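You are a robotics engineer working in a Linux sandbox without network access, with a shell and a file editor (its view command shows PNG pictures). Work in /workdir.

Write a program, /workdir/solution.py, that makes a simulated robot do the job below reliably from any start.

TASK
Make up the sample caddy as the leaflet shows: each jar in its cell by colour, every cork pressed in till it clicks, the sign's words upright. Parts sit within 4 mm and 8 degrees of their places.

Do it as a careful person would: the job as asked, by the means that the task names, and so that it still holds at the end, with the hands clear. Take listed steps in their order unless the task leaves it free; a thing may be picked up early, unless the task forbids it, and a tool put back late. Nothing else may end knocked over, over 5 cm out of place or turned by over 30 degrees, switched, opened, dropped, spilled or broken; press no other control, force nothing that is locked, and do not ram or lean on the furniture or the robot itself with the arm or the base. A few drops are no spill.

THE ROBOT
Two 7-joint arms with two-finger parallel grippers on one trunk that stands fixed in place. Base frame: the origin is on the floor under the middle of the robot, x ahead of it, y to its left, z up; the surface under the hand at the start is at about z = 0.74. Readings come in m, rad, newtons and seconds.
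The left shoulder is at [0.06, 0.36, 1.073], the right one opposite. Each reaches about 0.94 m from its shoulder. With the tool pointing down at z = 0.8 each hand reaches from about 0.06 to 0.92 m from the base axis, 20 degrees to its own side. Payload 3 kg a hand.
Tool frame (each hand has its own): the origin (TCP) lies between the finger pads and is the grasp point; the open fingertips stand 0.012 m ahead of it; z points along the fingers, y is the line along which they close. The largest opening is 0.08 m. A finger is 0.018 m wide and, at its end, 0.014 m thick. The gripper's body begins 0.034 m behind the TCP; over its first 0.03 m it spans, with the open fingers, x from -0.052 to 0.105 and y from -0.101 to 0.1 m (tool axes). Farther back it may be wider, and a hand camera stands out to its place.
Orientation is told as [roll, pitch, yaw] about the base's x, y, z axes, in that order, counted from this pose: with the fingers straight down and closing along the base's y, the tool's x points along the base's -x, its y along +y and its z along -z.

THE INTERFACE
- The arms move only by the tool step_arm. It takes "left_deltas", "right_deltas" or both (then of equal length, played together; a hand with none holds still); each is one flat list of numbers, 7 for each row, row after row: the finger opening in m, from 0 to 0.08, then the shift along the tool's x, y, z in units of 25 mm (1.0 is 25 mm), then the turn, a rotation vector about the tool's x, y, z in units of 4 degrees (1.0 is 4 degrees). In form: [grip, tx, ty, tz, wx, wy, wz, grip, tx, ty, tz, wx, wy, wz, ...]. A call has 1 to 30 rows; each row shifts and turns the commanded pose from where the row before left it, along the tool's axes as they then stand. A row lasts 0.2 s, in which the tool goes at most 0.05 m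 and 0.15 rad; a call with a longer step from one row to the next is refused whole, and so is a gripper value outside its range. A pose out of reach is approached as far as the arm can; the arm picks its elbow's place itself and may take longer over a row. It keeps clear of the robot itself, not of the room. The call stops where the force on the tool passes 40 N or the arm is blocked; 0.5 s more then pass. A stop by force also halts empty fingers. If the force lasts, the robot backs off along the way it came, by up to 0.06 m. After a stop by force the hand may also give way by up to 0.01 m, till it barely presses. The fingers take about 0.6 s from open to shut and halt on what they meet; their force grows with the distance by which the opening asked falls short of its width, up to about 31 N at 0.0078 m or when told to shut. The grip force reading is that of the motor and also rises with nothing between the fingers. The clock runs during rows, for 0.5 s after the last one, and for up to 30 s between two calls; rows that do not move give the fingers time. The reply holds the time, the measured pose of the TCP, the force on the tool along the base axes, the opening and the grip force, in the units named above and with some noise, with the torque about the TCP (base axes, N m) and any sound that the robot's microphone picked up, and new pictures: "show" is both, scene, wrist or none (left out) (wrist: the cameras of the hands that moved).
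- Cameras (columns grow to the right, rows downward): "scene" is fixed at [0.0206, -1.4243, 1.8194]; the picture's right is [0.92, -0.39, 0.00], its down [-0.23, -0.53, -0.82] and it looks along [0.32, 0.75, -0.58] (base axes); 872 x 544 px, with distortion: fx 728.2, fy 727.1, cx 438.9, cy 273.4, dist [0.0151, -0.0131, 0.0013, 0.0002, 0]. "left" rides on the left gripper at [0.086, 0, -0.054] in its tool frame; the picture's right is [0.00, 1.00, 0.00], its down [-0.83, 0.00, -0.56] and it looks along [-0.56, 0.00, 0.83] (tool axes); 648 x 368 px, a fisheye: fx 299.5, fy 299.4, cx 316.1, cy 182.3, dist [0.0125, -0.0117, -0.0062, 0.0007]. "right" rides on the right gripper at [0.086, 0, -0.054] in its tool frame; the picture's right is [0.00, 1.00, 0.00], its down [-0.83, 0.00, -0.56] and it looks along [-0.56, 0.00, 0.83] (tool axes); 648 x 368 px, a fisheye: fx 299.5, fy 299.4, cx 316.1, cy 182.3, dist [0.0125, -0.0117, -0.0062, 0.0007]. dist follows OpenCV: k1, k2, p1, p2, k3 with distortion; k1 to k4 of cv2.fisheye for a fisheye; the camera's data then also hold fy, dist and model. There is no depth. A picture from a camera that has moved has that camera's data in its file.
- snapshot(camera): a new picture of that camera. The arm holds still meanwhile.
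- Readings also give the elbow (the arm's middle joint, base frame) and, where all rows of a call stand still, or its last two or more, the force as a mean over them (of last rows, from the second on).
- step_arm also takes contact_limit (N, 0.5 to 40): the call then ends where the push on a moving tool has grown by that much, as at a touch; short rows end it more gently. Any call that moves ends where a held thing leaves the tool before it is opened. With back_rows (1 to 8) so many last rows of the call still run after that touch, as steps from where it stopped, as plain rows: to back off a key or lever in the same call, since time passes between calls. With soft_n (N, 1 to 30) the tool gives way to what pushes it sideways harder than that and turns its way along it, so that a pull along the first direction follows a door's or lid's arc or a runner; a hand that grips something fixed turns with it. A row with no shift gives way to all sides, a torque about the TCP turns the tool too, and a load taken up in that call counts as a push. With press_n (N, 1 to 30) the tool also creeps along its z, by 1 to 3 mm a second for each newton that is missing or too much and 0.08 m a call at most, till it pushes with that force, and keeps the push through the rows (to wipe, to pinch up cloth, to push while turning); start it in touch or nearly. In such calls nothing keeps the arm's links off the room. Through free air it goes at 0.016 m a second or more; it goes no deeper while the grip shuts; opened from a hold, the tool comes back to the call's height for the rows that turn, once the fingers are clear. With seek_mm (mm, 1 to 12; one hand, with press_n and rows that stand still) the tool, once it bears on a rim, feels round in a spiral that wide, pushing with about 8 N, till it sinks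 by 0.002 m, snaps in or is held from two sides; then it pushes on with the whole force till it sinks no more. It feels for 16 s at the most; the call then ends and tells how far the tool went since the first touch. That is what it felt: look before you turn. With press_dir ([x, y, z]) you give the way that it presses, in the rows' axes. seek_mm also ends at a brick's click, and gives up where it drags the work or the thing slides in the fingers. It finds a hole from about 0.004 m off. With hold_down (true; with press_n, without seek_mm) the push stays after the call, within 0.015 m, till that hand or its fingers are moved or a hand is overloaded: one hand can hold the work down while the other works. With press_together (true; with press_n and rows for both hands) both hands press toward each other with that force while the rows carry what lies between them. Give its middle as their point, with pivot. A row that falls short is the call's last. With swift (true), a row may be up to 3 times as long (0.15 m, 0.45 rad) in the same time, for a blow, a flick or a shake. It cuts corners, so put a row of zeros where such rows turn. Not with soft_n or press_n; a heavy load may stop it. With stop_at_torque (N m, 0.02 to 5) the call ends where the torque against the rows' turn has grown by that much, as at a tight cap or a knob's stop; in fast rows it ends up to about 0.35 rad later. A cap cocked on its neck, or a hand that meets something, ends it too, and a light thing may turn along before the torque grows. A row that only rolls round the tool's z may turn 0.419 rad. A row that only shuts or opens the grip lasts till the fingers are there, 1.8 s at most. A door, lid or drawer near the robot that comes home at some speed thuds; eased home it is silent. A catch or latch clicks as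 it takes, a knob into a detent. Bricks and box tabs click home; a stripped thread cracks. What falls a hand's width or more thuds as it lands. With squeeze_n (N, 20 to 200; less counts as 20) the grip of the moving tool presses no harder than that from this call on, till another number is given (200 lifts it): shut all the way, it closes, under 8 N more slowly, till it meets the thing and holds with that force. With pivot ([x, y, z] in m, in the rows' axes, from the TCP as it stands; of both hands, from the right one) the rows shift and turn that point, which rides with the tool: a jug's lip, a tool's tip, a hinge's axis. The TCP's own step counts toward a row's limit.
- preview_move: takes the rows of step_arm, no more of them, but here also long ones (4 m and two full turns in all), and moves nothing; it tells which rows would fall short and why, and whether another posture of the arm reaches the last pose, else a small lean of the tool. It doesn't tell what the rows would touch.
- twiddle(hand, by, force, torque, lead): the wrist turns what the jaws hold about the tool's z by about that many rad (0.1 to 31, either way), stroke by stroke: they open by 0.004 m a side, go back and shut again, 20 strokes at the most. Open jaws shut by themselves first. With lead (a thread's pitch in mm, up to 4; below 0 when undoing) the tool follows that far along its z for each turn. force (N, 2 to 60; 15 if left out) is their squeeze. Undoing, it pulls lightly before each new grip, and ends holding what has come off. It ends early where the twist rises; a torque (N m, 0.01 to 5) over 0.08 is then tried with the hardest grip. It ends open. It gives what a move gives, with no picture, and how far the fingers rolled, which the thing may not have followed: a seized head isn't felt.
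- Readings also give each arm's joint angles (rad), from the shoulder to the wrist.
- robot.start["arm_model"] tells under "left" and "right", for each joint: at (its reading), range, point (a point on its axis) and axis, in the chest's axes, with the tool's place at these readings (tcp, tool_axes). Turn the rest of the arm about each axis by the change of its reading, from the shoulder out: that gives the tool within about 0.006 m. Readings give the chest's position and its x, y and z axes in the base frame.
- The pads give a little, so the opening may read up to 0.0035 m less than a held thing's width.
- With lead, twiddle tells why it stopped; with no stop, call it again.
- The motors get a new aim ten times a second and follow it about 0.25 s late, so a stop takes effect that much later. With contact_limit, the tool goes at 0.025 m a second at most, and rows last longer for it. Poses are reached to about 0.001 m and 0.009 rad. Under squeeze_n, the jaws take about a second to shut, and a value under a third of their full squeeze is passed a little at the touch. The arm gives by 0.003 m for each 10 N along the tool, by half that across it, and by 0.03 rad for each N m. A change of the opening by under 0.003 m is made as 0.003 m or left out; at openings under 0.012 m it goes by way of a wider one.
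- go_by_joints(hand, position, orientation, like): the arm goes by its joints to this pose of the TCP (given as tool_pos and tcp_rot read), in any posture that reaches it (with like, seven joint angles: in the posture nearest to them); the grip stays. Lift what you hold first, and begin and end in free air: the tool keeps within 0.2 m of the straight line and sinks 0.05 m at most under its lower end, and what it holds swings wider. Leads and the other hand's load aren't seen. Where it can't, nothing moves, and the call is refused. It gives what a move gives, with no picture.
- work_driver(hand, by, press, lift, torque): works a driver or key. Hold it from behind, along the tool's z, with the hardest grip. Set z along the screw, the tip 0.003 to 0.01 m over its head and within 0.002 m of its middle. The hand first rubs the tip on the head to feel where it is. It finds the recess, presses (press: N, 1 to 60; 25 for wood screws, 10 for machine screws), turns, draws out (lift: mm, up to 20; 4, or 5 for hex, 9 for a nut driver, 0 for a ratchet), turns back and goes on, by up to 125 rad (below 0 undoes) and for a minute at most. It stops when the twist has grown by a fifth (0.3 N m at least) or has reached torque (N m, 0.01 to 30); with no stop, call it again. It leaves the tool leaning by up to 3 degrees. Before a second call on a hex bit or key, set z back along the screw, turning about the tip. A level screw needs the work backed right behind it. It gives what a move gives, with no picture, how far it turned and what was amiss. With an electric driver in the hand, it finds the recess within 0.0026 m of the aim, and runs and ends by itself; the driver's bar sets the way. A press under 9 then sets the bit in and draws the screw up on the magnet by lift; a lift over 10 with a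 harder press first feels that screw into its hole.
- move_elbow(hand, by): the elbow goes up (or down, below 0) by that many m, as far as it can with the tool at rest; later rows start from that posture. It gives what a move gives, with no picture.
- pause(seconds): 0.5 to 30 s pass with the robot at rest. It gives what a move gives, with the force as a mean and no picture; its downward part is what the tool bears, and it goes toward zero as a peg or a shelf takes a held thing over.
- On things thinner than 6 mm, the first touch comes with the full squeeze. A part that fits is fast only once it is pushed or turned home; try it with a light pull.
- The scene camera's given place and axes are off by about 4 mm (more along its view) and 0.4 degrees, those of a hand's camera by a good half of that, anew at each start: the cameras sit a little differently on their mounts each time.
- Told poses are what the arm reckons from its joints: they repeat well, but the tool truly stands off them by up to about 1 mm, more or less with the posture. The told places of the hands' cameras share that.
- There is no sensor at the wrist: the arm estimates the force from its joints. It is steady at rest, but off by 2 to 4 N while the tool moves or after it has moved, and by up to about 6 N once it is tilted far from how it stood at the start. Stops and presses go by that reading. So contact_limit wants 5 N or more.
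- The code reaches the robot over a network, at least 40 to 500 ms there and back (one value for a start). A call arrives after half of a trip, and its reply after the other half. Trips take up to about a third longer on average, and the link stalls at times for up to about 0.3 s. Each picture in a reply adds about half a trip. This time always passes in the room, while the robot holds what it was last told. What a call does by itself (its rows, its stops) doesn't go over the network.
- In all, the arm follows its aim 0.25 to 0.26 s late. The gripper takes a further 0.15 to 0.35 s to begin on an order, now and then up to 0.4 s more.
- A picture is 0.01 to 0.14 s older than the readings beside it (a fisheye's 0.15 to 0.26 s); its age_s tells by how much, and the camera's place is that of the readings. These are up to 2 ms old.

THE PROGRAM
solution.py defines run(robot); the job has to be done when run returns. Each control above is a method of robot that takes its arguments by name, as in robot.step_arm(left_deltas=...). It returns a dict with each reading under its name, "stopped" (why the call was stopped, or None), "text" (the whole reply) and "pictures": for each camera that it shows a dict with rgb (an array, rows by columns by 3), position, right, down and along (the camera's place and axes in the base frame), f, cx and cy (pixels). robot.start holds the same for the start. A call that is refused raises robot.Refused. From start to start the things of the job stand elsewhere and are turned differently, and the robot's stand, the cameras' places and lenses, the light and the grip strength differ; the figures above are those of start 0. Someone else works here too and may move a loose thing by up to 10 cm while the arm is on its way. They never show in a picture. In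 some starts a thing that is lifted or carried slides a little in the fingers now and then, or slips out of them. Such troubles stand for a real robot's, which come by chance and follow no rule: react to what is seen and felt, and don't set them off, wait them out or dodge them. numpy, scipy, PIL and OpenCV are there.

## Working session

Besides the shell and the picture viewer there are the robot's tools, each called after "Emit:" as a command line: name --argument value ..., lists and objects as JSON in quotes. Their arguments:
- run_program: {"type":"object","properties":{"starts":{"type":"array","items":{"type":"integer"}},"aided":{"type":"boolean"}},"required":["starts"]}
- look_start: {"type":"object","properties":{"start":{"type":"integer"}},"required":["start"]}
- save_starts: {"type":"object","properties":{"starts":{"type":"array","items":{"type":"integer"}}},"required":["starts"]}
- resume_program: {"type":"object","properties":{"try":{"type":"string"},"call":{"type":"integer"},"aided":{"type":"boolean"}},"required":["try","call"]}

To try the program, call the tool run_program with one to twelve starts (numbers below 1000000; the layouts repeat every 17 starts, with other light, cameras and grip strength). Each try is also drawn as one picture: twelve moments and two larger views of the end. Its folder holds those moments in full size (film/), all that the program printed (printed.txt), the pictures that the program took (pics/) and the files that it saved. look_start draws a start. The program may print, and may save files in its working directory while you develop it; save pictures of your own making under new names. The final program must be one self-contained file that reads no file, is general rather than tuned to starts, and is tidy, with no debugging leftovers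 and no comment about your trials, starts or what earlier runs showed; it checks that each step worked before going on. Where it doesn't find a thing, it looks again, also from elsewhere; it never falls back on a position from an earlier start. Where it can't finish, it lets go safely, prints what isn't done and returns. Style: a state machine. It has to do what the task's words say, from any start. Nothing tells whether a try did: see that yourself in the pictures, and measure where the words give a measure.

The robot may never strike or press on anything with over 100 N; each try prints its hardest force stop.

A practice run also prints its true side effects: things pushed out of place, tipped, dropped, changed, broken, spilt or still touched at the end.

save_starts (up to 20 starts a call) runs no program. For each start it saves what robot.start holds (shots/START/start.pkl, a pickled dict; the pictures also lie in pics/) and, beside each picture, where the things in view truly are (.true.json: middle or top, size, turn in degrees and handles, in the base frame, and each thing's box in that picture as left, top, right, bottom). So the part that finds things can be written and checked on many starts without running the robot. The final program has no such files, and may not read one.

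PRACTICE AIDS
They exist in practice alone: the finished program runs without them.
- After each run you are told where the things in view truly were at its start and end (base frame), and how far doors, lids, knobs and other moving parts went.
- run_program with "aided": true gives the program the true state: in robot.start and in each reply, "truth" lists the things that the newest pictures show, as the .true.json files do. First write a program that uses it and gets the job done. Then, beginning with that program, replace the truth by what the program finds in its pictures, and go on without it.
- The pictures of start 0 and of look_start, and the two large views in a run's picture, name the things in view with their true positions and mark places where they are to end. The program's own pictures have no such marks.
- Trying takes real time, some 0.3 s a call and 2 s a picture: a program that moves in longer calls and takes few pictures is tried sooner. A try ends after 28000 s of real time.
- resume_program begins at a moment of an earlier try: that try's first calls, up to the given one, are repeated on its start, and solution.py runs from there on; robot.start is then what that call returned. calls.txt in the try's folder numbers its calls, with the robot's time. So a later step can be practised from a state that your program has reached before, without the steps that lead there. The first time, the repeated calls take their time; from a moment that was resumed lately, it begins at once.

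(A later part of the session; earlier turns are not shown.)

```bash
cd /workdir && cat src/f_arm.py src/g_plan.py
```

```text
# ------------------------------------------------------------------ the robot

SWIVELS = (0, 0.3, -0.3, 0.6, -0.6)


class Trouble(Exception):
    """A step did not work out."""


class Thing:
    """Something on the table; `sure` is false while it has to be looked for."""

    def __init__(self, name, shape, pose=None):
        self.name, self.shape, self.pose = name, shape, pose
        self.sure = pose is not None

    @property
    def body(self):
        return self.shape, self.pose

    @property
    def centre(self):
        return apply(self.pose, self.shape.centre)

    def seen_at(self, pose):
        self.pose, self.sure = pose, True

    def missed(self, why):
        self.sure = False
        return Trouble(f"the {self.name} {why}")


class Chain:
    """An arm's joints, as the robot describes them. The third joint's angle is called the swivel."""

    # Balls that cover the forearm: how far each lies from the elbow toward the wrist, and their radii.
    SHARES, RADII = np.array([0, 0.5, 1]), np.array([0.13, 0.105, 0.09])

    def __init__(self, model, chest):
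        self.points, self.axes = apply(chest, model["point"]), unit(model["axis"]) @ chest[:3, :3].T
        self.rest, (self.low, self.high) = np.array(model["at"]), np.transpose(model["range"])
        self.tool = chest @ frame(model["tcp"], np.transpose(model["tool_axes"]))

    def forward(self, joints):
        """The tool's pose, and a point and a direction for each joint's axis."""
        pose, points, axes = np.eye(4), [], []
        for point, axis, change in zip(self.points, self.axes, joints - self.rest):
            points.append(apply(pose, point))
            axes.append(pose[:3, :3] @ axis)
            swing = rotation(axis * change)
            pose = pose @ frame(point - swing @ point, swing)
        return pose @ self.tool, np.array(points), np.array(axes)

    def solve(self, target, joints, swivel=None, rounds=8):
        """The joints that reach a pose by the least change, with a given swivel if any."""
        for _ in range(rounds):
            pose, points, axes = self.forward(joints)
            miss = np.r_[origin(target) - origin(pose), rotation_vector(target[:3, :3] @ pose[:3, :3].T)]
            slopes = np.hstack([np.cross(axes, origin(pose) - points), axes]).T
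            if swivel is not None:
                slopes, miss = np.vstack([slopes, np.eye(7)[2]]), np.r_[miss, swivel - joints[2]]
            if abs(miss).max() < 0.001:
                break
            change = slopes.T @ np.linalg.solve(slopes @ slopes.T + 1e-4 * np.eye(len(miss)), miss)
            joints = joints + change / max(1, abs(change).max() / 0.4)
        return joints

    def track(self, way, joints, swivel=None):
        return [joints := self.solve(pose, joints, swivel, 3) for pose in way]

    def strain(self, way, postures, obstacles):
        """Zero while the arm gets to each pose with its forearm free and its joints at ease; 1 is too much."""
        poses, points, _ = map(np.array, zip(*map(self.forward, postures)))
        postures = np.array(postures)
        balls = (points[:, 3:4] + self.SHARES[:, None] * (points[:, 4:5] - points[:, 3:4])).reshape(-1, 3)
        overlap = max((self.RADII - shape.distance(apply(inverse(pose), balls)).reshape(-1, 3)).max()
                      for shape, pose in obstacles)
        spare = np.minimum(postures - self.low, self.high - postures).min()
        miss = np.linalg.norm(poses[:, :3, 3] - np.array(way)[:, :3, 3], axis=1).max()
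        return (max(0, overlap / 0.02) + np.clip(1 - spare / 0.15, 0, 3) / 3 + max(0, miss / 0.015 - 0.2)
                + np.clip(abs(postures[:, 2]).max() - 0.7, 0, 0.5))


class Rig:
    """Both arms, the robot's latest reply, and whether a click has been heard."""

    def __init__(self, robot):
        self.robot, self.reply = robot, robot.start
        self.left, self.right = Arm(self, "left"), Arm(self, "right")
        self.arms = (self.left, self.right)
        self.clicked = False

    def other(self, arm):
        return self.left if arm is self.right else self.right

    def call(self, control, ways, **options):
        """Makes one call that takes arms along their ways, and takes note of what came of it."""
        try:
            self.reply = control(**options)
        except self.robot.Refused as refusal:
            raise Trouble(str(refusal)) from refusal
        self.clicked |= any(sound in self.reply["text"].partition("heard:")[2] for sound in ("snap", "click"))
        for arm, way in ways.items():
            arm.follow(way, pressing="press_n" in options)
        for arm in self.arms:
            arm.check_load()

    def play(self, ways, look=False, **options):
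        """Takes arms through their lists of poses, a row for each; gives the new views, if any."""
        count = max(map(len, ways.values())) + look
        ways = {arm: way + way[-1:] * (count - len(way)) for arm, way in ways.items()}
        for first in range(0, count, 30):
            parts = {arm: way[first:first + 30] for arm, way in ways.items()}
            rows = {f"{arm.side}_deltas": arm.rows(part) for arm, part in parts.items()}
            if look and first + 30 >= count:
                options["show"] = "wrist"
            self.call(self.robot.step_arm, parts, **rows, **options)
            if self.reply["stopped"]:
                break
        return [self.view(arm) for arm in ways if "show" in options]

    def view(self, arm):
        loads = [each.load.body for each in self.arms if each.load]
        return View(self.reply["pictures"][arm.side], arm.mount, arm.gains, [each.hand for each in self.arms] + loads)

    def travel(self, routes, look=False, step=0.04):
        """Moves arms through free air, each by way of its own list of poses."""
        views = self.play({arm: arm.way([arm.aim] + route, step) for arm, route in routes.items()}, look)
        if self.reply["stopped"]:
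            raise Trouble(self.reply["stopped"])
        for arm, route in routes.items():
            if np.linalg.norm(origin(arm.pose) - origin(route[-1])) > 0.025:
                raise Trouble(f"the {arm.side} hand fell short of its aim")
        return views


class Arm:
    """One arm: its readings, the pose it was last told (`aim`), and what it holds.

    `hold` is the load's pose in the tool frame.
    """

    def __init__(self, rig, side):
        self.rig, self.side = rig, side
        self.outward = 1 if side == "left" else -1
        chest = frame(rig.reply["chest position"], np.transpose(rig.reply["chest axes"]))
        self.chain = Chain(rig.reply["arm_model"][side], chest)
        self.shoulder = self.chain.points[0]
        self.aim, self.opening = self.pose, 0.08
        self.mount, self.gains = np.eye(4), white_balance(rig.reply["pictures"][side])
        self.load, self.hold, self.held_width = None, None, None
        self.first_view = View(rig.reply["pictures"][side], self.mount, self.gains, [])
        self.camera_in_tool = inverse(self.pose) @ self.first_view.told

    @property
    def pose(self):
        axes = Rotation.from_euler("xyz", self.rig.reply[f"{self.side}_tcp_rot"]).as_matrix()
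        return frame(self.rig.reply[f"{self.side}_tool_pos"], axes) @ turn(Y, 180)

    @property
    def joints(self):
        return np.array(self.rig.reply[f"{self.side}_joint angles"])

    @property
    def width(self):
        return self.rig.reply[f"{self.side}_gripper_width"]

    @property
    def hand(self):
        return hand_shape(round(1000 * self.width)), self.pose

    def bodies(self, pose, opening=None):
        """The hand and its load as they would be with the tool at a pose."""
        hand = hand_shape(round(1000 * (self.width if opening is None else opening))), pose
        return [hand] + ([(self.load.shape, pose @ self.hold)] if self.load else [])

    def imagined_view(self, pose, blockers):
        view = copy.copy(self.first_view)
        view.camera, view.blockers = pose @ self.camera_in_tool, self.bodies(pose) + blockers
        return view

    # ---- reach

    def attitude(self, pose):
        """The tool's swing from straight down and its yaw (rad), the yaw as the wrist can turn to it."""
        swing = swing_between(-Z, pose[:3, 2])[:3, :3]
        middle = heading(swing.T @ self.wrist(pose)[1]) - 45 * self.outward
        return np.r_[rotation_vector(swing)[:2], math.radians(middle + self.wrist_turn(pose))]

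    def wrist(self, pose):
        """The wrist's place from the shoulder, and the way from it to the tool's axis."""
        along = pose[:3, 2]
        flange = origin(pose) - 0.207 * along - self.shoulder
        out = unit(flange - along * (flange @ along))
        return flange - 0.088 * out, out

    def stretch(self, pose):
        """How far the wrist is from the shoulder; the straight arm spans 0.72 m."""
        return np.linalg.norm(self.wrist(pose)[0])

    def wrist_turn(self, pose):
        """About how far the last joint stands from the middle of its range."""
        return wrapped(heading(-self.wrist(pose)[1] @ pose[:3, :3]) + 45 * self.outward)

    def reaches(self, *poses):
        """A quick test of reach; `fits` is the thorough one."""
        return all(0.26 < self.stretch(pose) < 0.716 and abs(self.wrist_turn(pose)) < 152 for pose in poses)

    def fits(self, pose, obstacles):
        way = self.way([self.chain.tool, pose], 0.1, 0.3)
        postures = (self.chain.track(way + [pose], self.chain.rest, swivel)[-1:] for swivel in (None, *SWIVELS))
        return any(self.chain.strain([pose], posture, obstacles) < 0.05 for posture in postures)

    def strain(self, route, obstacles, swivel=None):
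        """The strain along a route, if the arm takes the given swivel at its first pose."""
        way = self.way(route)
        joints = self.chain.solve(route[0], self.chain.solve(route[0], self.joints), swivel)
        return self.chain.strain(way, self.chain.track(way, joints), obstacles)

    def effort(self, pose):
        return np.linalg.norm(self.attitude(pose) - self.attitude(self.aim))

    # ---- moves

    def way(self, route, step=0.04, swing=0.125):
        """A pose for each row, straight from the first pose of the route through the others."""
        poses = []
        for start, end in zip(route, route[1:]):
            before, after = (np.r_[origin(pose), self.attitude(pose)] for pose in (start, end))
            change = after - before
            count = math.ceil(max(np.linalg.norm(change[:3]) / step, np.linalg.norm(change[3:]) / swing, 0.1))
            for x, y, z, swing_x, swing_y, yaw in np.linspace(before, after, count + 1)[1:]:
                poses.append(frame((x, y, z), rotation((swing_x, swing_y, 0)) @ rotation(Z * yaw)) @ turn(Y, 180))
        return poses

    def rows(self, way):
        steps = [inverse(before) @ after for before, after in zip([self.aim] + way, way)]
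        return [float(value) for step in steps for value in
                (self.opening, *origin(step) / 0.025, *np.degrees(rotation_vector(step[:3, :3])) / 4)]

    def follow(self, way, pressing):
        """Brings the aim up to date after a call. A press shifts it unseen, which shows in the next free move."""
        reply, pose = self.rig.reply, self.pose
        if "commanded pose is now the measured" in reply["text"]:
            self.aim = pose
        elif reply["stopped"]:
            spots = [placed(end, origin(start) + share * (origin(end) - origin(start)))
                     for start, end in zip([self.aim] + way, way) for share in np.linspace(0, 1, 21)]
            self.aim = min(spots, key=lambda spot: np.linalg.norm(origin(spot) - origin(pose))
                           + 0.1 * np.linalg.norm(spot[:3, :3] - pose[:3, :3]))
        else:
            self.aim = way[-1]
        if not pressing and np.linalg.norm(reply[f"{self.side}_ft_force"]) < 6:
            if np.linalg.norm(origin(pose) - origin(self.aim)) > 0.0018:
                self.aim = placed(self.aim, origin(pose))
            if np.linalg.norm(rotation_vector(pose[:3, :3].T @ self.aim[:3, :3])) > 0.012:
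                self.aim = placed(pose, origin(self.aim))

    def go(self, *route, look=False, step=0.04):
        return self.rig.travel({self: list(route)}, look, step)

    def creep(self, target, limit=9, step=0.01):
        """Goes slowly to a pose and tells whether it got there without a touch."""
        self.rig.play({self: self.way([self.aim, target], step)}, contact_limit=limit)
        return not self.rig.reply["stopped"]

    def steer(self, target):
        """Moves by the measured miss, which is finer than aiming at the target itself."""
        swing = target[:3, :3] @ self.pose[:3, :3].T
        if np.linalg.norm(rotation_vector(swing)) < 0.004:
            swing = np.eye(3)
        self.go(frame(origin(self.aim) + origin(target) - origin(self.pose), swing @ self.aim[:3, :3]))

    def press(self, force, rows=2, **options):
        """Presses straight down."""
        down = [float(value) for value in self.aim[:3, :3].T @ -Z]
        self.rig.play({self: [self.aim] * rows}, press_n=force, press_dir=down, **options)

    def swivel_to(self, swivel):
        """Swings the elbow round, in steps so small that the tool stays where it is."""
        aim, start = self.aim, self.joints[2]
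        orientation = Rotation.from_matrix((aim @ turn(Y, 180))[:3, :3]).as_euler("xyz")
        for value in np.linspace(start, swivel, math.ceil(abs(swivel - start) / 0.45) + 1)[1:]:
            like = self.chain.solve(aim, self.joints, value)
            self.rig.call(self.rig.robot.go_by_joints, {self: [aim]}, hand=self.side, position=origin(aim).tolist(),
                          orientation=orientation.tolist(), like=like.tolist())

    # ---- the fingers

    def jaws(self, opening):
        self.opening = opening
        self.rig.play({self: [self.aim]})

    def take(self, thing, hold):
        self.load, self.hold, self.held_width = thing, hold, self.width
        thing.seen_at(self.pose @ hold)

    def check_load(self):
        if self.load:
            self.load.pose = self.pose @ self.hold
            if self.width < 0.4 * self.held_width:
                lost, self.load = self.load, None
                raise lost.missed("has slipped out of the fingers")

    def release(self, opening):
        self.load = None
        self.jaws(opening)


# ------------------------------------------------------------------ planning

# The ways to sweep the table: the near and the far x, the height, the yaw and the lean.
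SWEEPS = ((0.48, 0.70, 1.0, 0, 12), (0.44, 0.66, 1.03, 0, 25), (0.52, 0.72, 1.0, 35, 12), (0.52, 0.72, 1.0, -35, 12))
STANDING_TILTS = (0, 5, 10, 15, 20, 24)


def face_grip(point, flip, tilt=0):
    """A tool pose in a thing's frame that closes along its y; tilt above 0 lifts the camera."""
    return frame(point) @ turn(Z, flip) @ turn(Y, 180 + tilt)


def sign_grip(outward):
    """Each hand takes its own end of the sign's top edge and leans away from the other."""
    return face_grip((-0.03 * outward, 0, SIGN.height - 0.008), 90 - 90 * outward, -30)


def spun_like(pose, model):
    """A round thing's pose, turned about its own axis so that it lies as much like the model as it can."""
    return placed(swing_between(model[:3, 2], pose[:3, 2]) @ model, origin(pose))


def backed(pose, distance=0.06):
    return pose @ shift(0, 0, -distance)


def looking_at(point, yaw, distance, steep=27):
    """A tool pose whose camera has the point in its free middle, `steep` degrees off the vertical."""
    pose = tool_pose(point, yaw, steep - 27, yaw)
    return pose @ turn(Y, -27) @ shift(0, 0, -distance) @ turn(Y, 27) @ shift(-0.086, 0, 0.054)


def lowest(bodies):
    return min(apply(pose, shape.skin)[:, 2].min() for shape, pose in bodies)


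def centred_hold(shape, hold):
    """Where a thing comes to lie once the pads have closed on it from both sides."""
    grip_point = apply(inverse(hold), np.zeros(3))
    if shape not in (JAR, CORK):
        anchor, now = grip_point * (1, 0, 1), hold[:3, 1]
        wanted = Y * np.sign(now[1])
    elif by_its_ends(inverse(hold)):
        anchor, now = shape.centre, hold[:3, 2]
        wanted = Y * np.sign(now[1])
    else:
        anchor, now = grip_point * Z, hold[:3, 2]
        wanted = now * (1, 0, 1)
    about = frame(apply(hold, anchor))
    hold = about @ swing_between(now, wanted) @ inverse(about) @ hold
    return moved(hold, -Y * apply(hold, anchor)[1])


def round_grips(shape, pose):
    """Tool poses, in its own frame, that take a jar or a cork; the plainest first."""
    lean, top_side = angle(pose[:3, 2], Z), heading(pose[2, :3])
    if lean < 40:
        return [face_grip((0, 0, shape.height - 0.0015 - 0.00006 * abs(tilt)), spin, tilt)
                for tilt in (0, 10, -10, 20, -20, 30, 40, 47, 52) for spin in range(0, 360, 10)]
    if lean > 140:
        return [face_grip(shape.centre, spin, 180 + tilt) for tilt in (45, 35, 20) for spin in range(0, 360, 15)]
    waist, backs = ((0, 0, 0.030), (-0.002, 0.002)) if shape is JAR else ((0, 0, 0.016), (0.002, 0.005))
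    across = [face_grip(waist, roll, lean - slant) @ turn(Z, flip) for roll in (0, 15, -15, 30, -30)
              for slant in (45, 35, 25, 50, 10, 0, -15, -30, -45) for flip in (0, 180)]
    by_ends = [face_grip(shape.centre, roll, 90) @ turn(Z, flip)
               for roll in (0, 15, -15, 30, -30, 45, -45) for flip in (90, -90)]
    return [backed(turn(Z, top_side) @ grip, back) for grip in across + by_ends for back in backs]


def by_its_ends(grip):
    return abs(grip[2, 1]) > 0.7


def bent_grip(grip, changes):
    """A grip on a round thing after three turns and two shifts, each from -1 to 1 of what the pads forgive."""
    slack = 20 if by_its_ends(grip) else 9
    return grip @ frame(axes=rotation(np.radians(changes[:3] * (slack, 12, slack)))) @ shift(
        0.004 * changes[3], 0, -0.004 * changes[4])


def setting_pose(shape, hold, tilt):
    """The tool's pose that rests a round load at a tilt on the origin, with the least lean of the hand."""
    axis = (turn(Y, 180) @ hold)[:3, 2]
    tool = turn(unit(np.cross(axis, Z)), angle(axis, Z) - tilt) @ turn(Y, 180)
    return moved(tool, -apply(tool @ hold, shape.centre) * (1, 1, 0) - Z * lowest([(shape, tool @ hold)]))


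def can_stand(shape, grip):
    """Whether a grip lets the hand set a round thing down so nearly upright that it falls on its foot."""
    tool = setting_pose(shape, inverse(grip), STANDING_TILTS[-1])
    return lowest([(hand_shape(50), tool)]) > 0.004


def width_in(shape, grip):
    """The opening that just goes round a thing."""
    return 2 * abs(apply(inverse(grip), shape.skin)[:, 1]).max()


def free_spots(views, area, half_sizes, wanted):
    """Spots of bare table with that much room about them, the nearest to the wanted one first."""
    spots, bare = colour_map(views, "table", TABLE + 0.008, area)
    window = np.ones([2 * round(size / 0.005) + 1 for size in half_sizes], np.uint8)
    solid = cv2.medianBlur((bare > 0.5).astype(np.uint8), 3)
    free = spots[cv2.erode(solid, window, borderValue=0) > 0] * (1, 1, 0) + TABLE * Z
    return free[np.argsort(np.linalg.norm(free[:, :2] - wanted, axis=1))]
```

```bash
cd /workdir && cat src/h_scene.py src/i_worker.py
```

```text
# ------------------------------------------------------------------ what stands where

class Stage(enum.Enum):
    LOOSE = enum.auto()
    PUT_IN = enum.auto()
    PRESSED = enum.auto()
    DONE = enum.auto()


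class Part(Thing):
    """A thing that goes into the caddy: its seat there, and how far above it it first meets a rim."""

    def __init__(self, name, shape, seat, entry, colour=None, in_rack=None):
        super().__init__(name, shape)
        self.seat, self.entry, self.colour, self.in_rack = seat, entry, colour, in_rack
        self.stage = Stage.LOOSE
        self.searches = self.set_downs = self.insertions = self.presses = 0


def cell(colour):
    column, row = CELLS[colour]
    x, y = CAVITY_MIDDLE
    return shift(x + (1 - column) * CELL_PITCH, y + (0.5 - row) * CELL_PITCH, CADDY_FLOOR)


class Scene:
    """What is known of the table, and the looks that keep it true."""

    def __init__(self):
        self.caddy, self.rack, self.leaflet = Thing("caddy", CADDY), Thing("rack", RACK), Thing("leaflet", LEAFLET)
        middle = shift(*CAVITY_MIDDLE, CADDY_FLOOR)
        self.dividers = [Part("long divider", LONG_DIVIDER, middle, 0.030, in_rack=shift(0, -0.045, 0))]
        for name, side, y in (("first", -1, -0.135), ("second", 1, -0.09)):
            seat = middle @ shift(side * CELL_PITCH / 2, 0, 0) @ turn(Z, -90)
            self.dividers.append(Part(f"{name} short divider", SHORT_DIVIDER, seat, 0.030, in_rack=shift(0, y, 0)))
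        self.jars = {colour: Part(f"{colour} jar", JAR, cell(colour), 0.040, colour) for colour in CELLS}
        self.corks = [Part(f"cork of the {colour} jar", CORK, cell(colour) @ ON_JAR, 0.009, colour) for colour in CELLS]
        self.spoon = Part("spoon", SPOON, shift(*SPOON_HOLE, CADDY_FLOOR), 0.030, in_rack=shift(0.15, -0.05, 0))
        self.sign = Part("sign", SIGN, shift(*SLOT_MIDDLE, CADDY_FLOOR), 0.030, in_rack=np.eye(4))
        self.parts = [*self.dividers, *self.jars.values(), *self.corks, self.spoon, self.sign]
        self.loose_corks, self.room, self.boards = [], [], []
        self.area, self.overview = None, []
        self.empty_spots = []

    def bodies(self, *leaving_out):
        """All things of known place, as (shape, pose) pairs."""
        things = [self.caddy, self.rack, self.leaflet, *self.parts, *self.loose_corks]
        return [thing.body for thing in things if thing.sure and thing not in leaving_out]

    def near(self, thing):
        """The bodies that could hide a thing."""
        return [(shape, pose) for shape, pose in self.bodies(thing)
                if shape.distance(apply(inverse(pose), thing.centre[None]))[0] < thing.shape.radius + 0.06]

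    def ground_under(self, spot, margin):
        """The heights at which something may stand at a spot."""
        inside = -min(JAR_BOARD.distance(apply(inverse(pose), [(*spot[:2], TABLE + 0.004)]))[0]
                      for pose in self.boards + [self.rack.pose])
        return [BOARD] if inside > 0.0039 else [TABLE, BOARD] if inside > -margin else [TABLE]

    def on_rack(self, thing):
        return JAR_BOARD.distance(apply(inverse(self.rack.pose), [(*thing.centre[:2], TABLE + 0.004)]))[0] < 0

    def set_caddy(self, pose):
        for part in self.parts:
            if part.stage is not Stage.LOOSE:
                part.pose = pose @ inverse(self.caddy.pose) @ part.pose
        self.caddy.seen_at(pose)

    def set_rack(self, pose):
        self.rack.seen_at(pose)
        for part in self.parts:
            if part.in_rack is not None:
                part.seen_at(pose @ part.in_rack)

    def see_caddy(self, views):
        score, pose = settle(CADDY, self.caddy.pose, views, 0.008, (-2, 0, 2), self.near(self.caddy))
        if score < 0.45:
            raise self.caddy.missed("is not where it was")
        self.set_caddy(pose)

    def see_rack(self, views):
        score, pose = settle(RACK, self.rack.pose, views, 0.012, (-3, 0, 3), self.near(self.rack))
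        if score < 0.4:
            raise self.rack.missed("is not where it was")
        self.set_rack(pose)

    def see_leaflet(self, views):
        others = self.bodies(self.leaflet)
        if self.leaflet.sure:
            score, pose = settle(LEAFLET, self.leaflet.pose, views, 0.012, others=others)
        else:
            score, pose = find_leaflet(views, self.area, origin(self.rack.pose)[0] + 0.015, others)
        if score > 0.5:
            self.leaflet.seen_at(pose)

    def see_jar(self, jar, views):
        score, pose = find_jar(jar.colour, views, self.area)
        if score > ROUND_MATCH:
            jar.seen_at(pose)

    def see_corks(self, views):
        """Adds the corks that the pictures show to the loose ones; one is doubted where a hand has found none."""
        def doubted(score, pose):
            return score - 0.08 * sum(np.linalg.norm(apply(pose, CORK.centre) - spot) < 0.02 for spot in self.empty_spots)

        found = distinct((doubted(*cork), cork[1]) for cork in find_corks(views, self.area, self.bodies()))
        self.loose_corks += [Thing("cork", CORK, pose) for score, pose in found if score > ROUND_MATCH]

    def see_round(self, thing, views):
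        """Measures a loose jar or cork; tells whether it stands plainly upright."""
        shape, others, foot = thing.shape, self.near(thing), lowest([thing.body])
        grounds = self.ground_under(thing.centre, 0.03) + [foot] * bool(foot > BOARD + 0.004)
        score, pose = find_round(shape, thing.centre, views, 0.016, others, grounds)
        if (score < ROUND_MATCH or gap((shape, pose), others) < -0.006
                or colour_share(shape, pose, views, thing.colour if shape is JAR else "tan") < 0.2):
            self.empty_spots.append(thing.centre)
            raise thing.missed("is not where it was")
        centre = apply(pose, shape.centre)
        standing = best(settle(shape, shift(*centre[:2], height), views, 0.006, others=others)
                        for height in self.ground_under(centre, 0.008))
        upright = angle(pose[:3, 2], Z) < 12 and standing[0] > score - 0.06
        thing.seen_at(standing[1] if upright else pose)
        return upright

    def see_load(self, arm, views):
        """The load's pose as the pictures show it.

        It can slide and swing in the fingers. From one side that is hard to tell, so it is
        believed only on strong evidence, or once the part has failed to go in.
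        """
        part, tool, others = arm.load, arm.pose, self.near(arm.load)
        shape, axes = part.shape, tool[:3, :3]

        def refined(poses, offsets, freedom):
            pose = fit(shape, search(shape, poses, views, offsets, others)[1], views, np.array(freedom), axes, others)
            return match(shape, pose, views, others=others)[0], pose

        two_sides = len(views) > 1
        along = 0.002 if two_sides or shape in (JAR, LONG_DIVIDER) else 0.0002
        score, pose = refined([tool @ arm.hold], grid((1.5 * along, 0.002, 0), 0.001) @ axes.T,
                              (along, 0.001, 0.0006, 0.3, 0.3, 0.3))
        if part.insertions or shape is not SPOON:
            middle = tool @ shift(0, (inverse(tool) @ pose - arm.hold)[1, 3], 0)
            slides = (grid((0.010, 0, 0.012), 0.001) @ axes.T if two_sides else
                      np.outer(np.arange(-8 if part.insertions else 0, 14), -0.001 * Z))
            slid = refined([middle @ turn(Y, swing) @ arm.hold for swing in sorted(range(-24, 25, 2), key=abs)],
                           slides, (along, 0.001, 0.001, 0.3, 1, 0.3))
            if slid[0] > score + (0.06 if two_sides or part.insertions else 0.22):
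                return slid[1]
        return pose


# ------------------------------------------------------------------ skills

class Worker:
    """The moves, looks and grips that the job is made of."""

    def __init__(self, robot):
        self.rig, self.scene = Rig(robot), Scene()
        self.left, self.right = self.rig.arms
        self.rack_grips = 0

    # ---- moving about

    def fixtures(self, *leaving_out):
        """All that a hand could run into, but for the other hand."""
        return self.scene.room + [(JAR_BOARD, pose) for pose in self.scene.boards] + self.scene.bodies(*leaving_out)

    def obstacles(self, arm):
        return self.fixtures(arm.load) + [self.rig.other(arm).hand]

    def arch(self, arm, target, floors):
        """A route up, across and down, no higher than the things in between ask for."""
        obstacles = self.obstacles(arm)
        for floor in floors:
            tops = [moved(pose, Z * max(0, floor - lowest(arm.bodies(pose)))) for pose in (arm.aim, target)]
            room = [min(gap(body, obstacles) for body in arm.bodies(pose)) for pose in tops[:1] + arm.way(tops, 0.02)]
            if min(room) >= min(0.02, room[0] - 0.002, room[-1] - 0.002):
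                break
        return tops + [target]

    def route(self, arm, target):
        """A free route to a pose; the elbow is first swung round if that eases the way."""
        obstacles = self.obstacles(arm)
        route = self.arch(arm, target, (0.80, 0.845, 0.89, 0.925))
        strain = arm.strain(route, obstacles)
        if strain > 0.2:
            high = self.arch(arm, target, (0.89, 0.925))
            eased, swivel = min((arm.strain(high, obstacles, each) + 0.05 * abs(each), each) for each in SWIVELS)
            if eased < strain - 0.15:
                arm.go(high[0])
                arm.swivel_to(swivel)
                route, strain = high[1:], eased
        if strain > 1:
            raise Trouble(f"the {arm.side} arm has no free way")
        return route

    def fly(self, arm, target, look=False):
        return arm.go(*self.route(arm, target), look=look)

    def park(self, arm):
        spot = tool_pose((0.47, 0.41 * arm.outward - 0.04, 1.02), -60 * arm.outward)
        if np.linalg.norm(origin(arm.aim) - origin(spot)) > 0.03:
            self.fly(arm, spot)

    def make_room(self, arm):
        self.park(self.rig.other(arm))

    # ---- looking

    def viewpoint(self, arm, point, yaws, distance, steeps=(27, 40, 52, 10, -10)):
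        """A free pose within reach from which the arm's camera has the point well in view, or None."""
        obstacles, blockers = self.obstacles(arm), [self.rig.other(arm).hand]
        around = point + grid((0.04, 0.04, 0), 0.02)
        for farther, steep, yaw, aside in itertools.product((0, 0.04, 0.08, 0.13, 0.2), steeps, yaws, (0, 25, -25)):
            pose = looking_at(point, yaw, distance + farther, steep)
            eye = frame(origin(pose @ arm.camera_in_tool))
            pose = eye @ turn(Z, aside) @ inverse(eye) @ pose
            if (arm.reaches(pose) and arm.stretch(pose) < 0.70 and origin(pose)[2] < 1.09
                    and arm.imagined_view(pose, blockers).shows(around).mean() > 0.75
                    and min(gap(body, obstacles) for body in arm.bodies(pose)) > 0.03 and arm.fits(pose, obstacles)):
                return pose
        return None

    def look_at(self, arm, point, yaws=(0, 30, -30), distance=0.2):
        """A look at a point, toward one of the given headings or else toward any."""
        for headings in (yaws, range(0, 360, 30)):
            pose = self.viewpoint(arm, point, headings, distance)
            if pose is not None:
                return self.fly(arm, pose, look=True)
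        raise Trouble(f"the {arm.side} hand finds no place to look from")

    def look_about(self, arm, point, distance=0.27):
        """Two looks at a point from different sides."""
        toward = heading(point - arm.shoulder)
        return [view for side in (-1, 1)
                for view in self.look_at(arm, point, [toward + side * off for off in (40, 25, 10, 70)], distance)]

    def look_over(self, manner):
        """Both cameras sweep the table, in one of several manners."""
        near, far, height, yaw, lean = SWEEPS[manner % len(SWEEPS)]
        views = []
        for x, y in ((near, 0.12), (far, 0.12), (far, 0.40), (near, 0.40)):
            targets = {self.left: tool_pose((x, y, height), yaw, lean, 180 + yaw),
                       self.right: tool_pose((x, y - 0.54, height), yaw, lean, 180 + yaw)}
            views += self.rig.travel({arm: self.route(arm, pose) for arm, pose in targets.items()}, look=True)
        return views

    def look_over_side(self, arm, manner):
        """One camera sweeps its own side and the middle, from lower down."""
        near, far, height, yaw, lean = SWEEPS[manner % len(SWEEPS)]
        arm.opening = 0.08
        return [view for x, y in ((near, 0.02), (far, 0.02), (far + 0.04, 0.36), (near, 0.36))
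                for view in self.fly(arm, tool_pose((x, y * arm.outward, height - 0.04), yaw, lean, 180 + yaw), True)]

    def watch(self, arm, part):
        """A look from the idle hand, if it is free to, at a part over the caddy; tied to the caddy's place."""
        watcher, caddy = self.rig.other(arm), self.scene.caddy
        normal = heading(part.pose[:3, 1])
        yaws = [yaw for yaw in (normal + off for off in (-45, 45, 135, -135, -30, 30, -60, 60))
                if math.sin(math.radians(yaw)) * watcher.outward < 0]
        yaws.sort(key=lambda yaw: math.cos(math.radians(yaw)) < 0)
        pose = None if watcher.load else self.viewpoint(watcher, apply(part.pose, (0, 0, 0.01)), yaws, 0.22, (52, 40))
        if pose is None:
            return []
        view, = self.fly(watcher, pose, look=True)
        others = self.scene.near(caddy)
        seen = settle(CADDY, caddy.pose, [view], 0.005, others=others)[1]
        seen = fit(CADDY, seen, [view], np.array([0.001] * 3 + [0.1] * 3), others=others)
        view.camera = caddy.pose @ inverse(seen) @ view.camera
        return [view]

    # ---- taking

    def can_grasp(self, arm, grasp, opening, thing, least=0.002):
        obstacles = self.fixtures(thing, arm.load)
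        return (arm.reaches(grasp, backed(grasp), moved(grasp, 0.04 * Z))
                and all(gap(arm.bodies(backed(grasp, back), opening)[0], obstacles) > least for back in (0, 0.02, 0.05))
                and arm.fits(grasp, obstacles))

    def close_on(self, arm, thing, grasp, widths):
        """Goes from nearby onto the grasp and shuts the fingers."""
        opening = arm.opening
        arm.go(backed(grasp, 0.03))
        there = arm.creep(grasp)
        if there:
            arm.jaws(0.0)
        if not there or not widths[0] < arm.width < widths[1]:
            arm.jaws(opening)
            arm.go(backed(arm.aim))
            raise thing.missed("did not come between the fingers")
        hold = inverse(arm.pose) @ thing.pose
        arm.take(thing, centred_hold(thing.shape, hold) if isinstance(thing, Part) else hold)

    def take_from_rack(self, thing, grip, widths):
        arm, scene = self.right, self.scene
        arm.opening = 0.032
        scene.see_rack(self.look_at(arm, origin(thing.pose @ grip)))
        scene.see_rack(self.fly(arm, backed(thing.pose @ grip), look=True))
        self.close_on(arm, thing, thing.pose @ grip, widths)

    def draw_out(self, arm, height):
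        arm.load.in_rack = None
        if not arm.creep(moved(arm.aim, height * Z), 15):
            raise Trouble(f"the {arm.load.name} does not come free")

    def slide_rack(self, spots):
        """Slides the rack from spot to spot, by its front divider if that is in it, or else by a rail."""
        arm, scene, rack = self.right, self.scene, self.scene.rack
        self.free(arm)
        if scene.dividers[1].in_rack is not None:
            self.take_from_rack(scene.dividers[1], face_grip((0, 0, 0.033), 180), PLATE_WIDTHS)
        else:
            holds = [face_grip((x, y, 0.0135), 180) for x in (0, 0.05, -0.05) for y in (-0.135, -0.09)]
            holds = [grip for grip in holds if self.can_grasp(arm, rack.pose @ grip, 0.032, rack)] or holds
            self.rack_grips += 1
            self.take_from_rack(rack, holds[(self.rack_grips - 1) % len(holds)], (0.012, 0.022))
            self.rack_grips -= 1
        arm.take(rack, inverse(arm.pose) @ rack.pose)
        slid = all(arm.creep(moved(arm.aim, (spot - origin(rack.pose)) * (1, 1, 0)), 20) for spot in spots)
        scene.set_rack(levelled(rack.pose, BOARD))
        arm.release(0.032)
        scene.see_rack(arm.go(backed(arm.aim), look=True))
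        if not slid or np.linalg.norm(origin(rack.pose) - spots[-1]) > 0.015:
            raise Trouble("the rack does not slide")

    def way_for_rack(self, arm, thing):
        """Spots along which the rack can slide, so that a hand gets at a thing that lies on it or by it."""
        scene, start = self.scene, self.scene.rack.pose
        aboard = scene.on_rack(thing)
        others = [(JAR_BOARD, pose) for pose in scene.boards]
        others += [each.body for each in (scene.caddy, scene.leaflet, *scene.jars.values(), *scene.loose_corks, thing)
                   if each.sure and not scene.on_rack(each)]
        least = [min(0.003, gap(scene.rack.body, [other]) - 0.001) for other in others]
        shifts = sorted(itertools.product((0, -0.04, -0.07, -0.10, -0.14), np.arange(-0.16, 0.17, 0.04)),
                        key=lambda each: math.hypot(*each))
        try:
            scene.set_rack(moved(start, -Z))
            grip, opening = self.round_grip(arm, thing) or self.cramped_grip(arm, thing) or (None, None)
            for x, y in shifts[1:]:
                trail = [origin(start) + y * Y, origin(start) + (x, y, 0)]
                swept = [placed(start, spot) for leg in zip([origin(start)] + trail, trail) for spot in np.linspace(*leg, 6)]
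                scene.set_rack(swept[-1])
                if (apply(swept[-1], RACK.skin)[:, 1].min() > scene.area[2] - 0.03
                        and all(gap((RACK, pose), [other]) > room for pose in swept for other, room in zip(others, least))
                        and (x < -0.05 if aboard else
                             grip is not None and self.can_grasp(arm, thing.pose @ grip, opening, thing, 0.005))):
                    return trail
        finally:
            scene.set_rack(start)
        raise thing.missed("is out of reach")

    def round_grip(self, arm, thing, any_grip=True):
        """The plainest (grip, opening) that takes a jar or a cork, or None; at best one that can stand it up."""
        shape, pose = thing.body
        grips = [grip for grip in round_grips(shape, pose) if arm.stretch(pose @ grip) < 0.705 and arm.reaches(pose @ grip)]
        if angle(pose[:3, 2], Z) < 40:
            usual = -45 * arm.outward
            grips.sort(key=lambda grip: angle(grip[:3, 2], -Z) + 0.04 * abs(wrapped(heading(-(pose @ grip)[:3, 0]) - usual)))
        standing = [grip for grip in grips if can_stand(shape, grip)]
        for group, least in itertools.product([standing] + [grips] * any_grip, (0.005, 0.002)):
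            for grip in group:
                if self.can_grasp(arm, pose @ grip, width_in(shape, grip) + 0.016, thing, least):
                    return grip, width_in(shape, grip) + 0.016
        return None

    def cramped_grip(self, arm, thing):
        """A (grip, opening) for a thing that is far off or hemmed in: the likeliest grips of each kind are bent to fit."""
        (shape, pose), obstacles = thing.body, self.fixtures(thing)

        def cost(changes, plain):
            grip = bent_grip(plain, changes)
            room = gap(arm.bodies(pose @ grip, width_in(shape, grip) + 0.009)[0], obstacles)
            return (0.0005 * changes @ changes - min(room, 0.007) + 200 * max(0, arm.stretch(pose @ grip) - 0.708) ** 2
                    + 0.0005 * max(0, abs(arm.wrist_turn(pose @ grip)) - 140))

        kinds = collections.defaultdict(list)
        for plain, tip, skew in itertools.product(round_grips(shape, pose), (0.7, -0.7), (0.7, -0.7)):
            changes = np.array([tip, 0, skew, 0, 1])
            if arm.stretch(pose @ bent_grip(plain, changes)) < 0.725:
                kinds[by_its_ends(plain), arm.wrist_turn(pose @ plain) > 0].append((changes, plain))
        trials = [trial for kind in kinds.values() for trial in sorted(kind, key=lambda trial: cost(*trial))[:3]]
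        trials = [(minimize(cost, changes, (plain,), "Powell", bounds=[(-1, 1)] * 5,
                            options=dict(xtol=0.1, ftol=0.02, maxfev=160)).x, plain) for changes, plain in trials]
        for changes, plain in sorted(trials, key=lambda trial: cost(*trial)):
            grip = bent_grip(plain, changes)
            if self.can_grasp(arm, pose @ grip, width_in(shape, grip) + 0.009, thing):
                return grip, width_in(shape, grip) + 0.009
        return None

    def take_round(self, arm, thing):
        """Measures a jar or a cork from close by, if need be from two sides, and takes it."""
        views = []
        for _ in range(4):
            grip, opening = self.round_grip(arm, thing) or self.cramped_grip(arm, thing) or (None, None)
            if grip is None:
                break
            before, arm.opening = thing.pose, 0.08
            views = views[-1:] + self.fly(arm, backed(thing.pose @ grip), look=True)
            if not self.scene.see_round(thing, views) and len(views) < 2:
                toward = heading(-arm.aim[:3, 0])
                views += self.look_at(arm, thing.centre, [toward + off for off in (60, -60, 40, -40, 20, -20, 0)], 0.17)
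                self.scene.see_round(thing, views)
                continue
            thing.pose = spun_like(thing.pose, before)
            if (angle(thing.pose[:3, 2], before[:3, 2]) < 12
                    and self.can_grasp(arm, thing.pose @ grip, opening, thing, 0.0)):
                arm.opening = opening
                self.close_on(arm, thing, thing.pose @ grip, (0.017, opening - 0.006))
                return
        raise Trouble(f"the {thing.name} offers no grip")

    def pass_sign(self, taker):
        """Hands the sign over; it stays in whichever hand is idle until its turn comes."""
        giver, sign = self.rig.other(taker), self.scene.sign
        self.park(taker)
        self.fly(giver, shift(0.46, 0, 0.90) @ turn(Z, -90) @ inverse(giver.hold))
        taker.opening = 0.03
        views = self.look_at(taker, sign.centre, [-yaw * taker.outward for yaw in (45, 30, 60)])
        poses = [giver.pose @ turn(Y, swing) @ giver.hold for swing in range(-20, 21, 2)]
        pose = search(SIGN, poses, views, grid((0.002, 0.012, 0.012), 0.002))[1]
        pose = fit(SIGN, pose, views, np.array([0.002, 0.003, 0.003, 2, 0.3, 0.3]))
        if match(SIGN, pose, views)[0] < 0.35:
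            raise Trouble("the sign is not seen in the hand")
        giver.take(sign, inverse(giver.pose) @ pose)
        grasp = pose @ sign_grip(taker.outward)
        taker.go(backed(grasp, 0.1))
        self.close_on(taker, sign, grasp, PLATE_WIDTHS)
        giver.release(0.03)
        giver.go(backed(giver.aim))

    def free(self, arm):
        """Makes an arm ready for work."""
        if arm.load is self.scene.sign:
            self.pass_sign(self.rig.other(arm))
        self.make_room(arm)

    # ---- putting

    def set_down(self, arm):
        """Sets the load down on a free spot: upright or nearly so if the hand can get it there, or else lying."""
        scene, thing = self.scene, arm.load
        spots = free_spots(scene.overview, (0.32, 0.66, -0.55, 0.55), (0.035, 0.035), (0.45, 0.27 * arm.outward))
        for shape, pose in scene.bodies(thing):
            spots = spots[shape.distance(apply(inverse(pose), spots)) > 0.06]
        obstacles = self.obstacles(arm)
        for tilt, spot in itertools.product(STANDING_TILTS + (90, 105, 120), spots[::25][:5]):
            tool = setting_pose(thing.shape, arm.hold, tilt)
            for pose in sorted((frame(spot) @ turn(Z, yaw) @ tool for yaw in range(0, 360, 30)), key=arm.effort):
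                if (arm.reaches(pose, backed(pose)) and gap(arm.bodies(pose, arm.width + 0.012)[0], obstacles) > 0.003
                        and arm.fits(pose, obstacles) and (tilt < 45 or self.can_right(arm, pose @ arm.hold))):
                    self.fly(arm, moved(pose, 0.015 * Z))
                    arm.creep(moved(pose, -0.001 * Z), 6)
                    arm.release(arm.width + 0.012)
                    arm.go(backed(arm.aim, 0.07))
                    thing.seen_at(frame(spot) if tilt < 45 else thing.pose)
                    return
        raise Trouble(f"there is no place to set the {thing.name} down")

    def can_right(self, arm, pose):
        """Whether the load, if it is round and laid down like this, can then be taken so as to stand it up."""
        shape = arm.load.shape
        return (shape not in (JAR, CORK) or angle(pose[:3, 2], Z) > 100
                or self.round_grip(arm, Thing(arm.load.name, shape, pose), any_grip=False) is not None)

    def seat_of(self, arm, part):
        """The part's seat in the caddy, or None; a round part is turned so that the hand has the most room."""
        if part.shape not in (JAR, CORK):
            return part.seat
        if angle(arm.hold[:3, 2], -Z) > 25:
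            return None
        obstacles = self.fixtures(part, self.scene.jars[part.colour])
        options = []
        for spin in range(0, 360, 15):
            seat = part.seat @ turn(Z, spin)
            tool = self.scene.caddy.pose @ seat @ inverse(arm.hold)
            if arm.reaches(tool, moved(tool, 0.06 * Z)):
                room = gap(arm.bodies(tool, arm.width + 0.008)[0], obstacles)
                if room > -0.001:
                    options.append((0.0003 * arm.effort(tool) - min(room, 0.003), spin, seat, tool))
        return next((seat for _, _, seat, tool in sorted(options) if arm.fits(tool, obstacles)), None)

    def hover(self, arm, part, seat):
        """Holds the part over its seat, measures it and the caddy, and gives the tool's pose with the part home."""
        scene = self.scene
        views = self.fly(arm, scene.caddy.pose @ shift(0, 0, part.entry + 0.03) @ seat @ inverse(arm.hold), look=True)
        scene.see_caddy(views)
        if part is scene.sign:
            views += self.watch(arm, part)
        arm.take(part, inverse(arm.pose) @ scene.see_load(arm, views))
        return scene.caddy.pose @ seat @ inverse(arm.hold)

    def line_up(self, arm, pose):
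        """Comes down to just over a pose, in steps that each make up for the last one's miss."""
        for above in (0.012, 0.007, 0.003):
            arm.steer(moved(pose, above * Z))

    def start_in_slot(self, arm, part, home):
        """Starts a plate in its slot: one corner first, then along to the slot's end, then level."""
        end = np.sign(origin(inverse(arm.hold))[0]) * part.shape.length / 2
        on_rim = moved(home, part.entry * Z) @ arm.hold

        def tool(along, aside, depth, tilt):
            corner = shift(end + np.sign(end) * along, aside, -depth)
            return on_rim @ corner @ turn(Y, np.sign(end) * tilt) @ shift(-end, 0, 0) @ inverse(arm.hold)

        self.line_up(arm, tool(-0.004, 0, 0, 5))
        for aside in np.array([0, 6, -6, 12, -12, 3, -3, 9, -9, 18, -18, 15, -15]) / 1e4:
            arm.steer(tool(-0.004, aside, -0.002, 5))
            if arm.creep(moved(arm.aim, -0.008 * Z), 6, 0.0012):
                break
            arm.go(moved(arm.aim, origin(tool(-0.004, aside, -0.005, 5)) - origin(arm.pose)))
        else:
            raise Trouble(f"the {part.name} does not find its slot")
        found = inverse(tool(-0.004, aside, 0.006, 5)) @ arm.aim
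        for tilt in (5, 2.5, 0):
            arm.creep(tool(0.0012, aside, 0.006, tilt) @ found, 12, 0.002)

    def sink(self, arm, home, lowest_height, enough):
        """Lowers the held part to `lowest_height` above its seat, feeling for the way in if it stops over `enough`."""
        def height():
            return origin(arm.pose)[2] - origin(home)[2]
        arm.creep(moved(arm.aim, Z * (lowest_height - height())), 6)
        if height() > enough:
            arm.press(10, seek_mm=3)
        if height() > enough:
            raise Trouble(f"the {arm.load.name} does not go in")

    def tamp(self, arm, part, force):
        """Presses on a part's top with shut fingers; gives the top's height over its due one."""
        def on_top():
            top = apply(self.scene.caddy.pose @ part.seat, (0, 0, part.shape.height))
            return tool_pose(top + FINGERTIPS * Z, heading(-arm.aim[:3, 0]))

        self.scene.see_caddy(self.fly(arm, moved(on_top(), Z * 0.035), look=True))
        over = on_top()
        arm.jaws(0.0)
        arm.creep(moved(over, Z * -0.003), 6)
        arm.press(force, rows=8)
        if part.shape is CORK and not self.rig.clicked:
            arm.creep(moved(arm.aim, Z * -0.006), 10)
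        height = origin(arm.pose)[2] - origin(over)[2]
        arm.go(moved(arm.aim, Z * 0.05))
        return height
```

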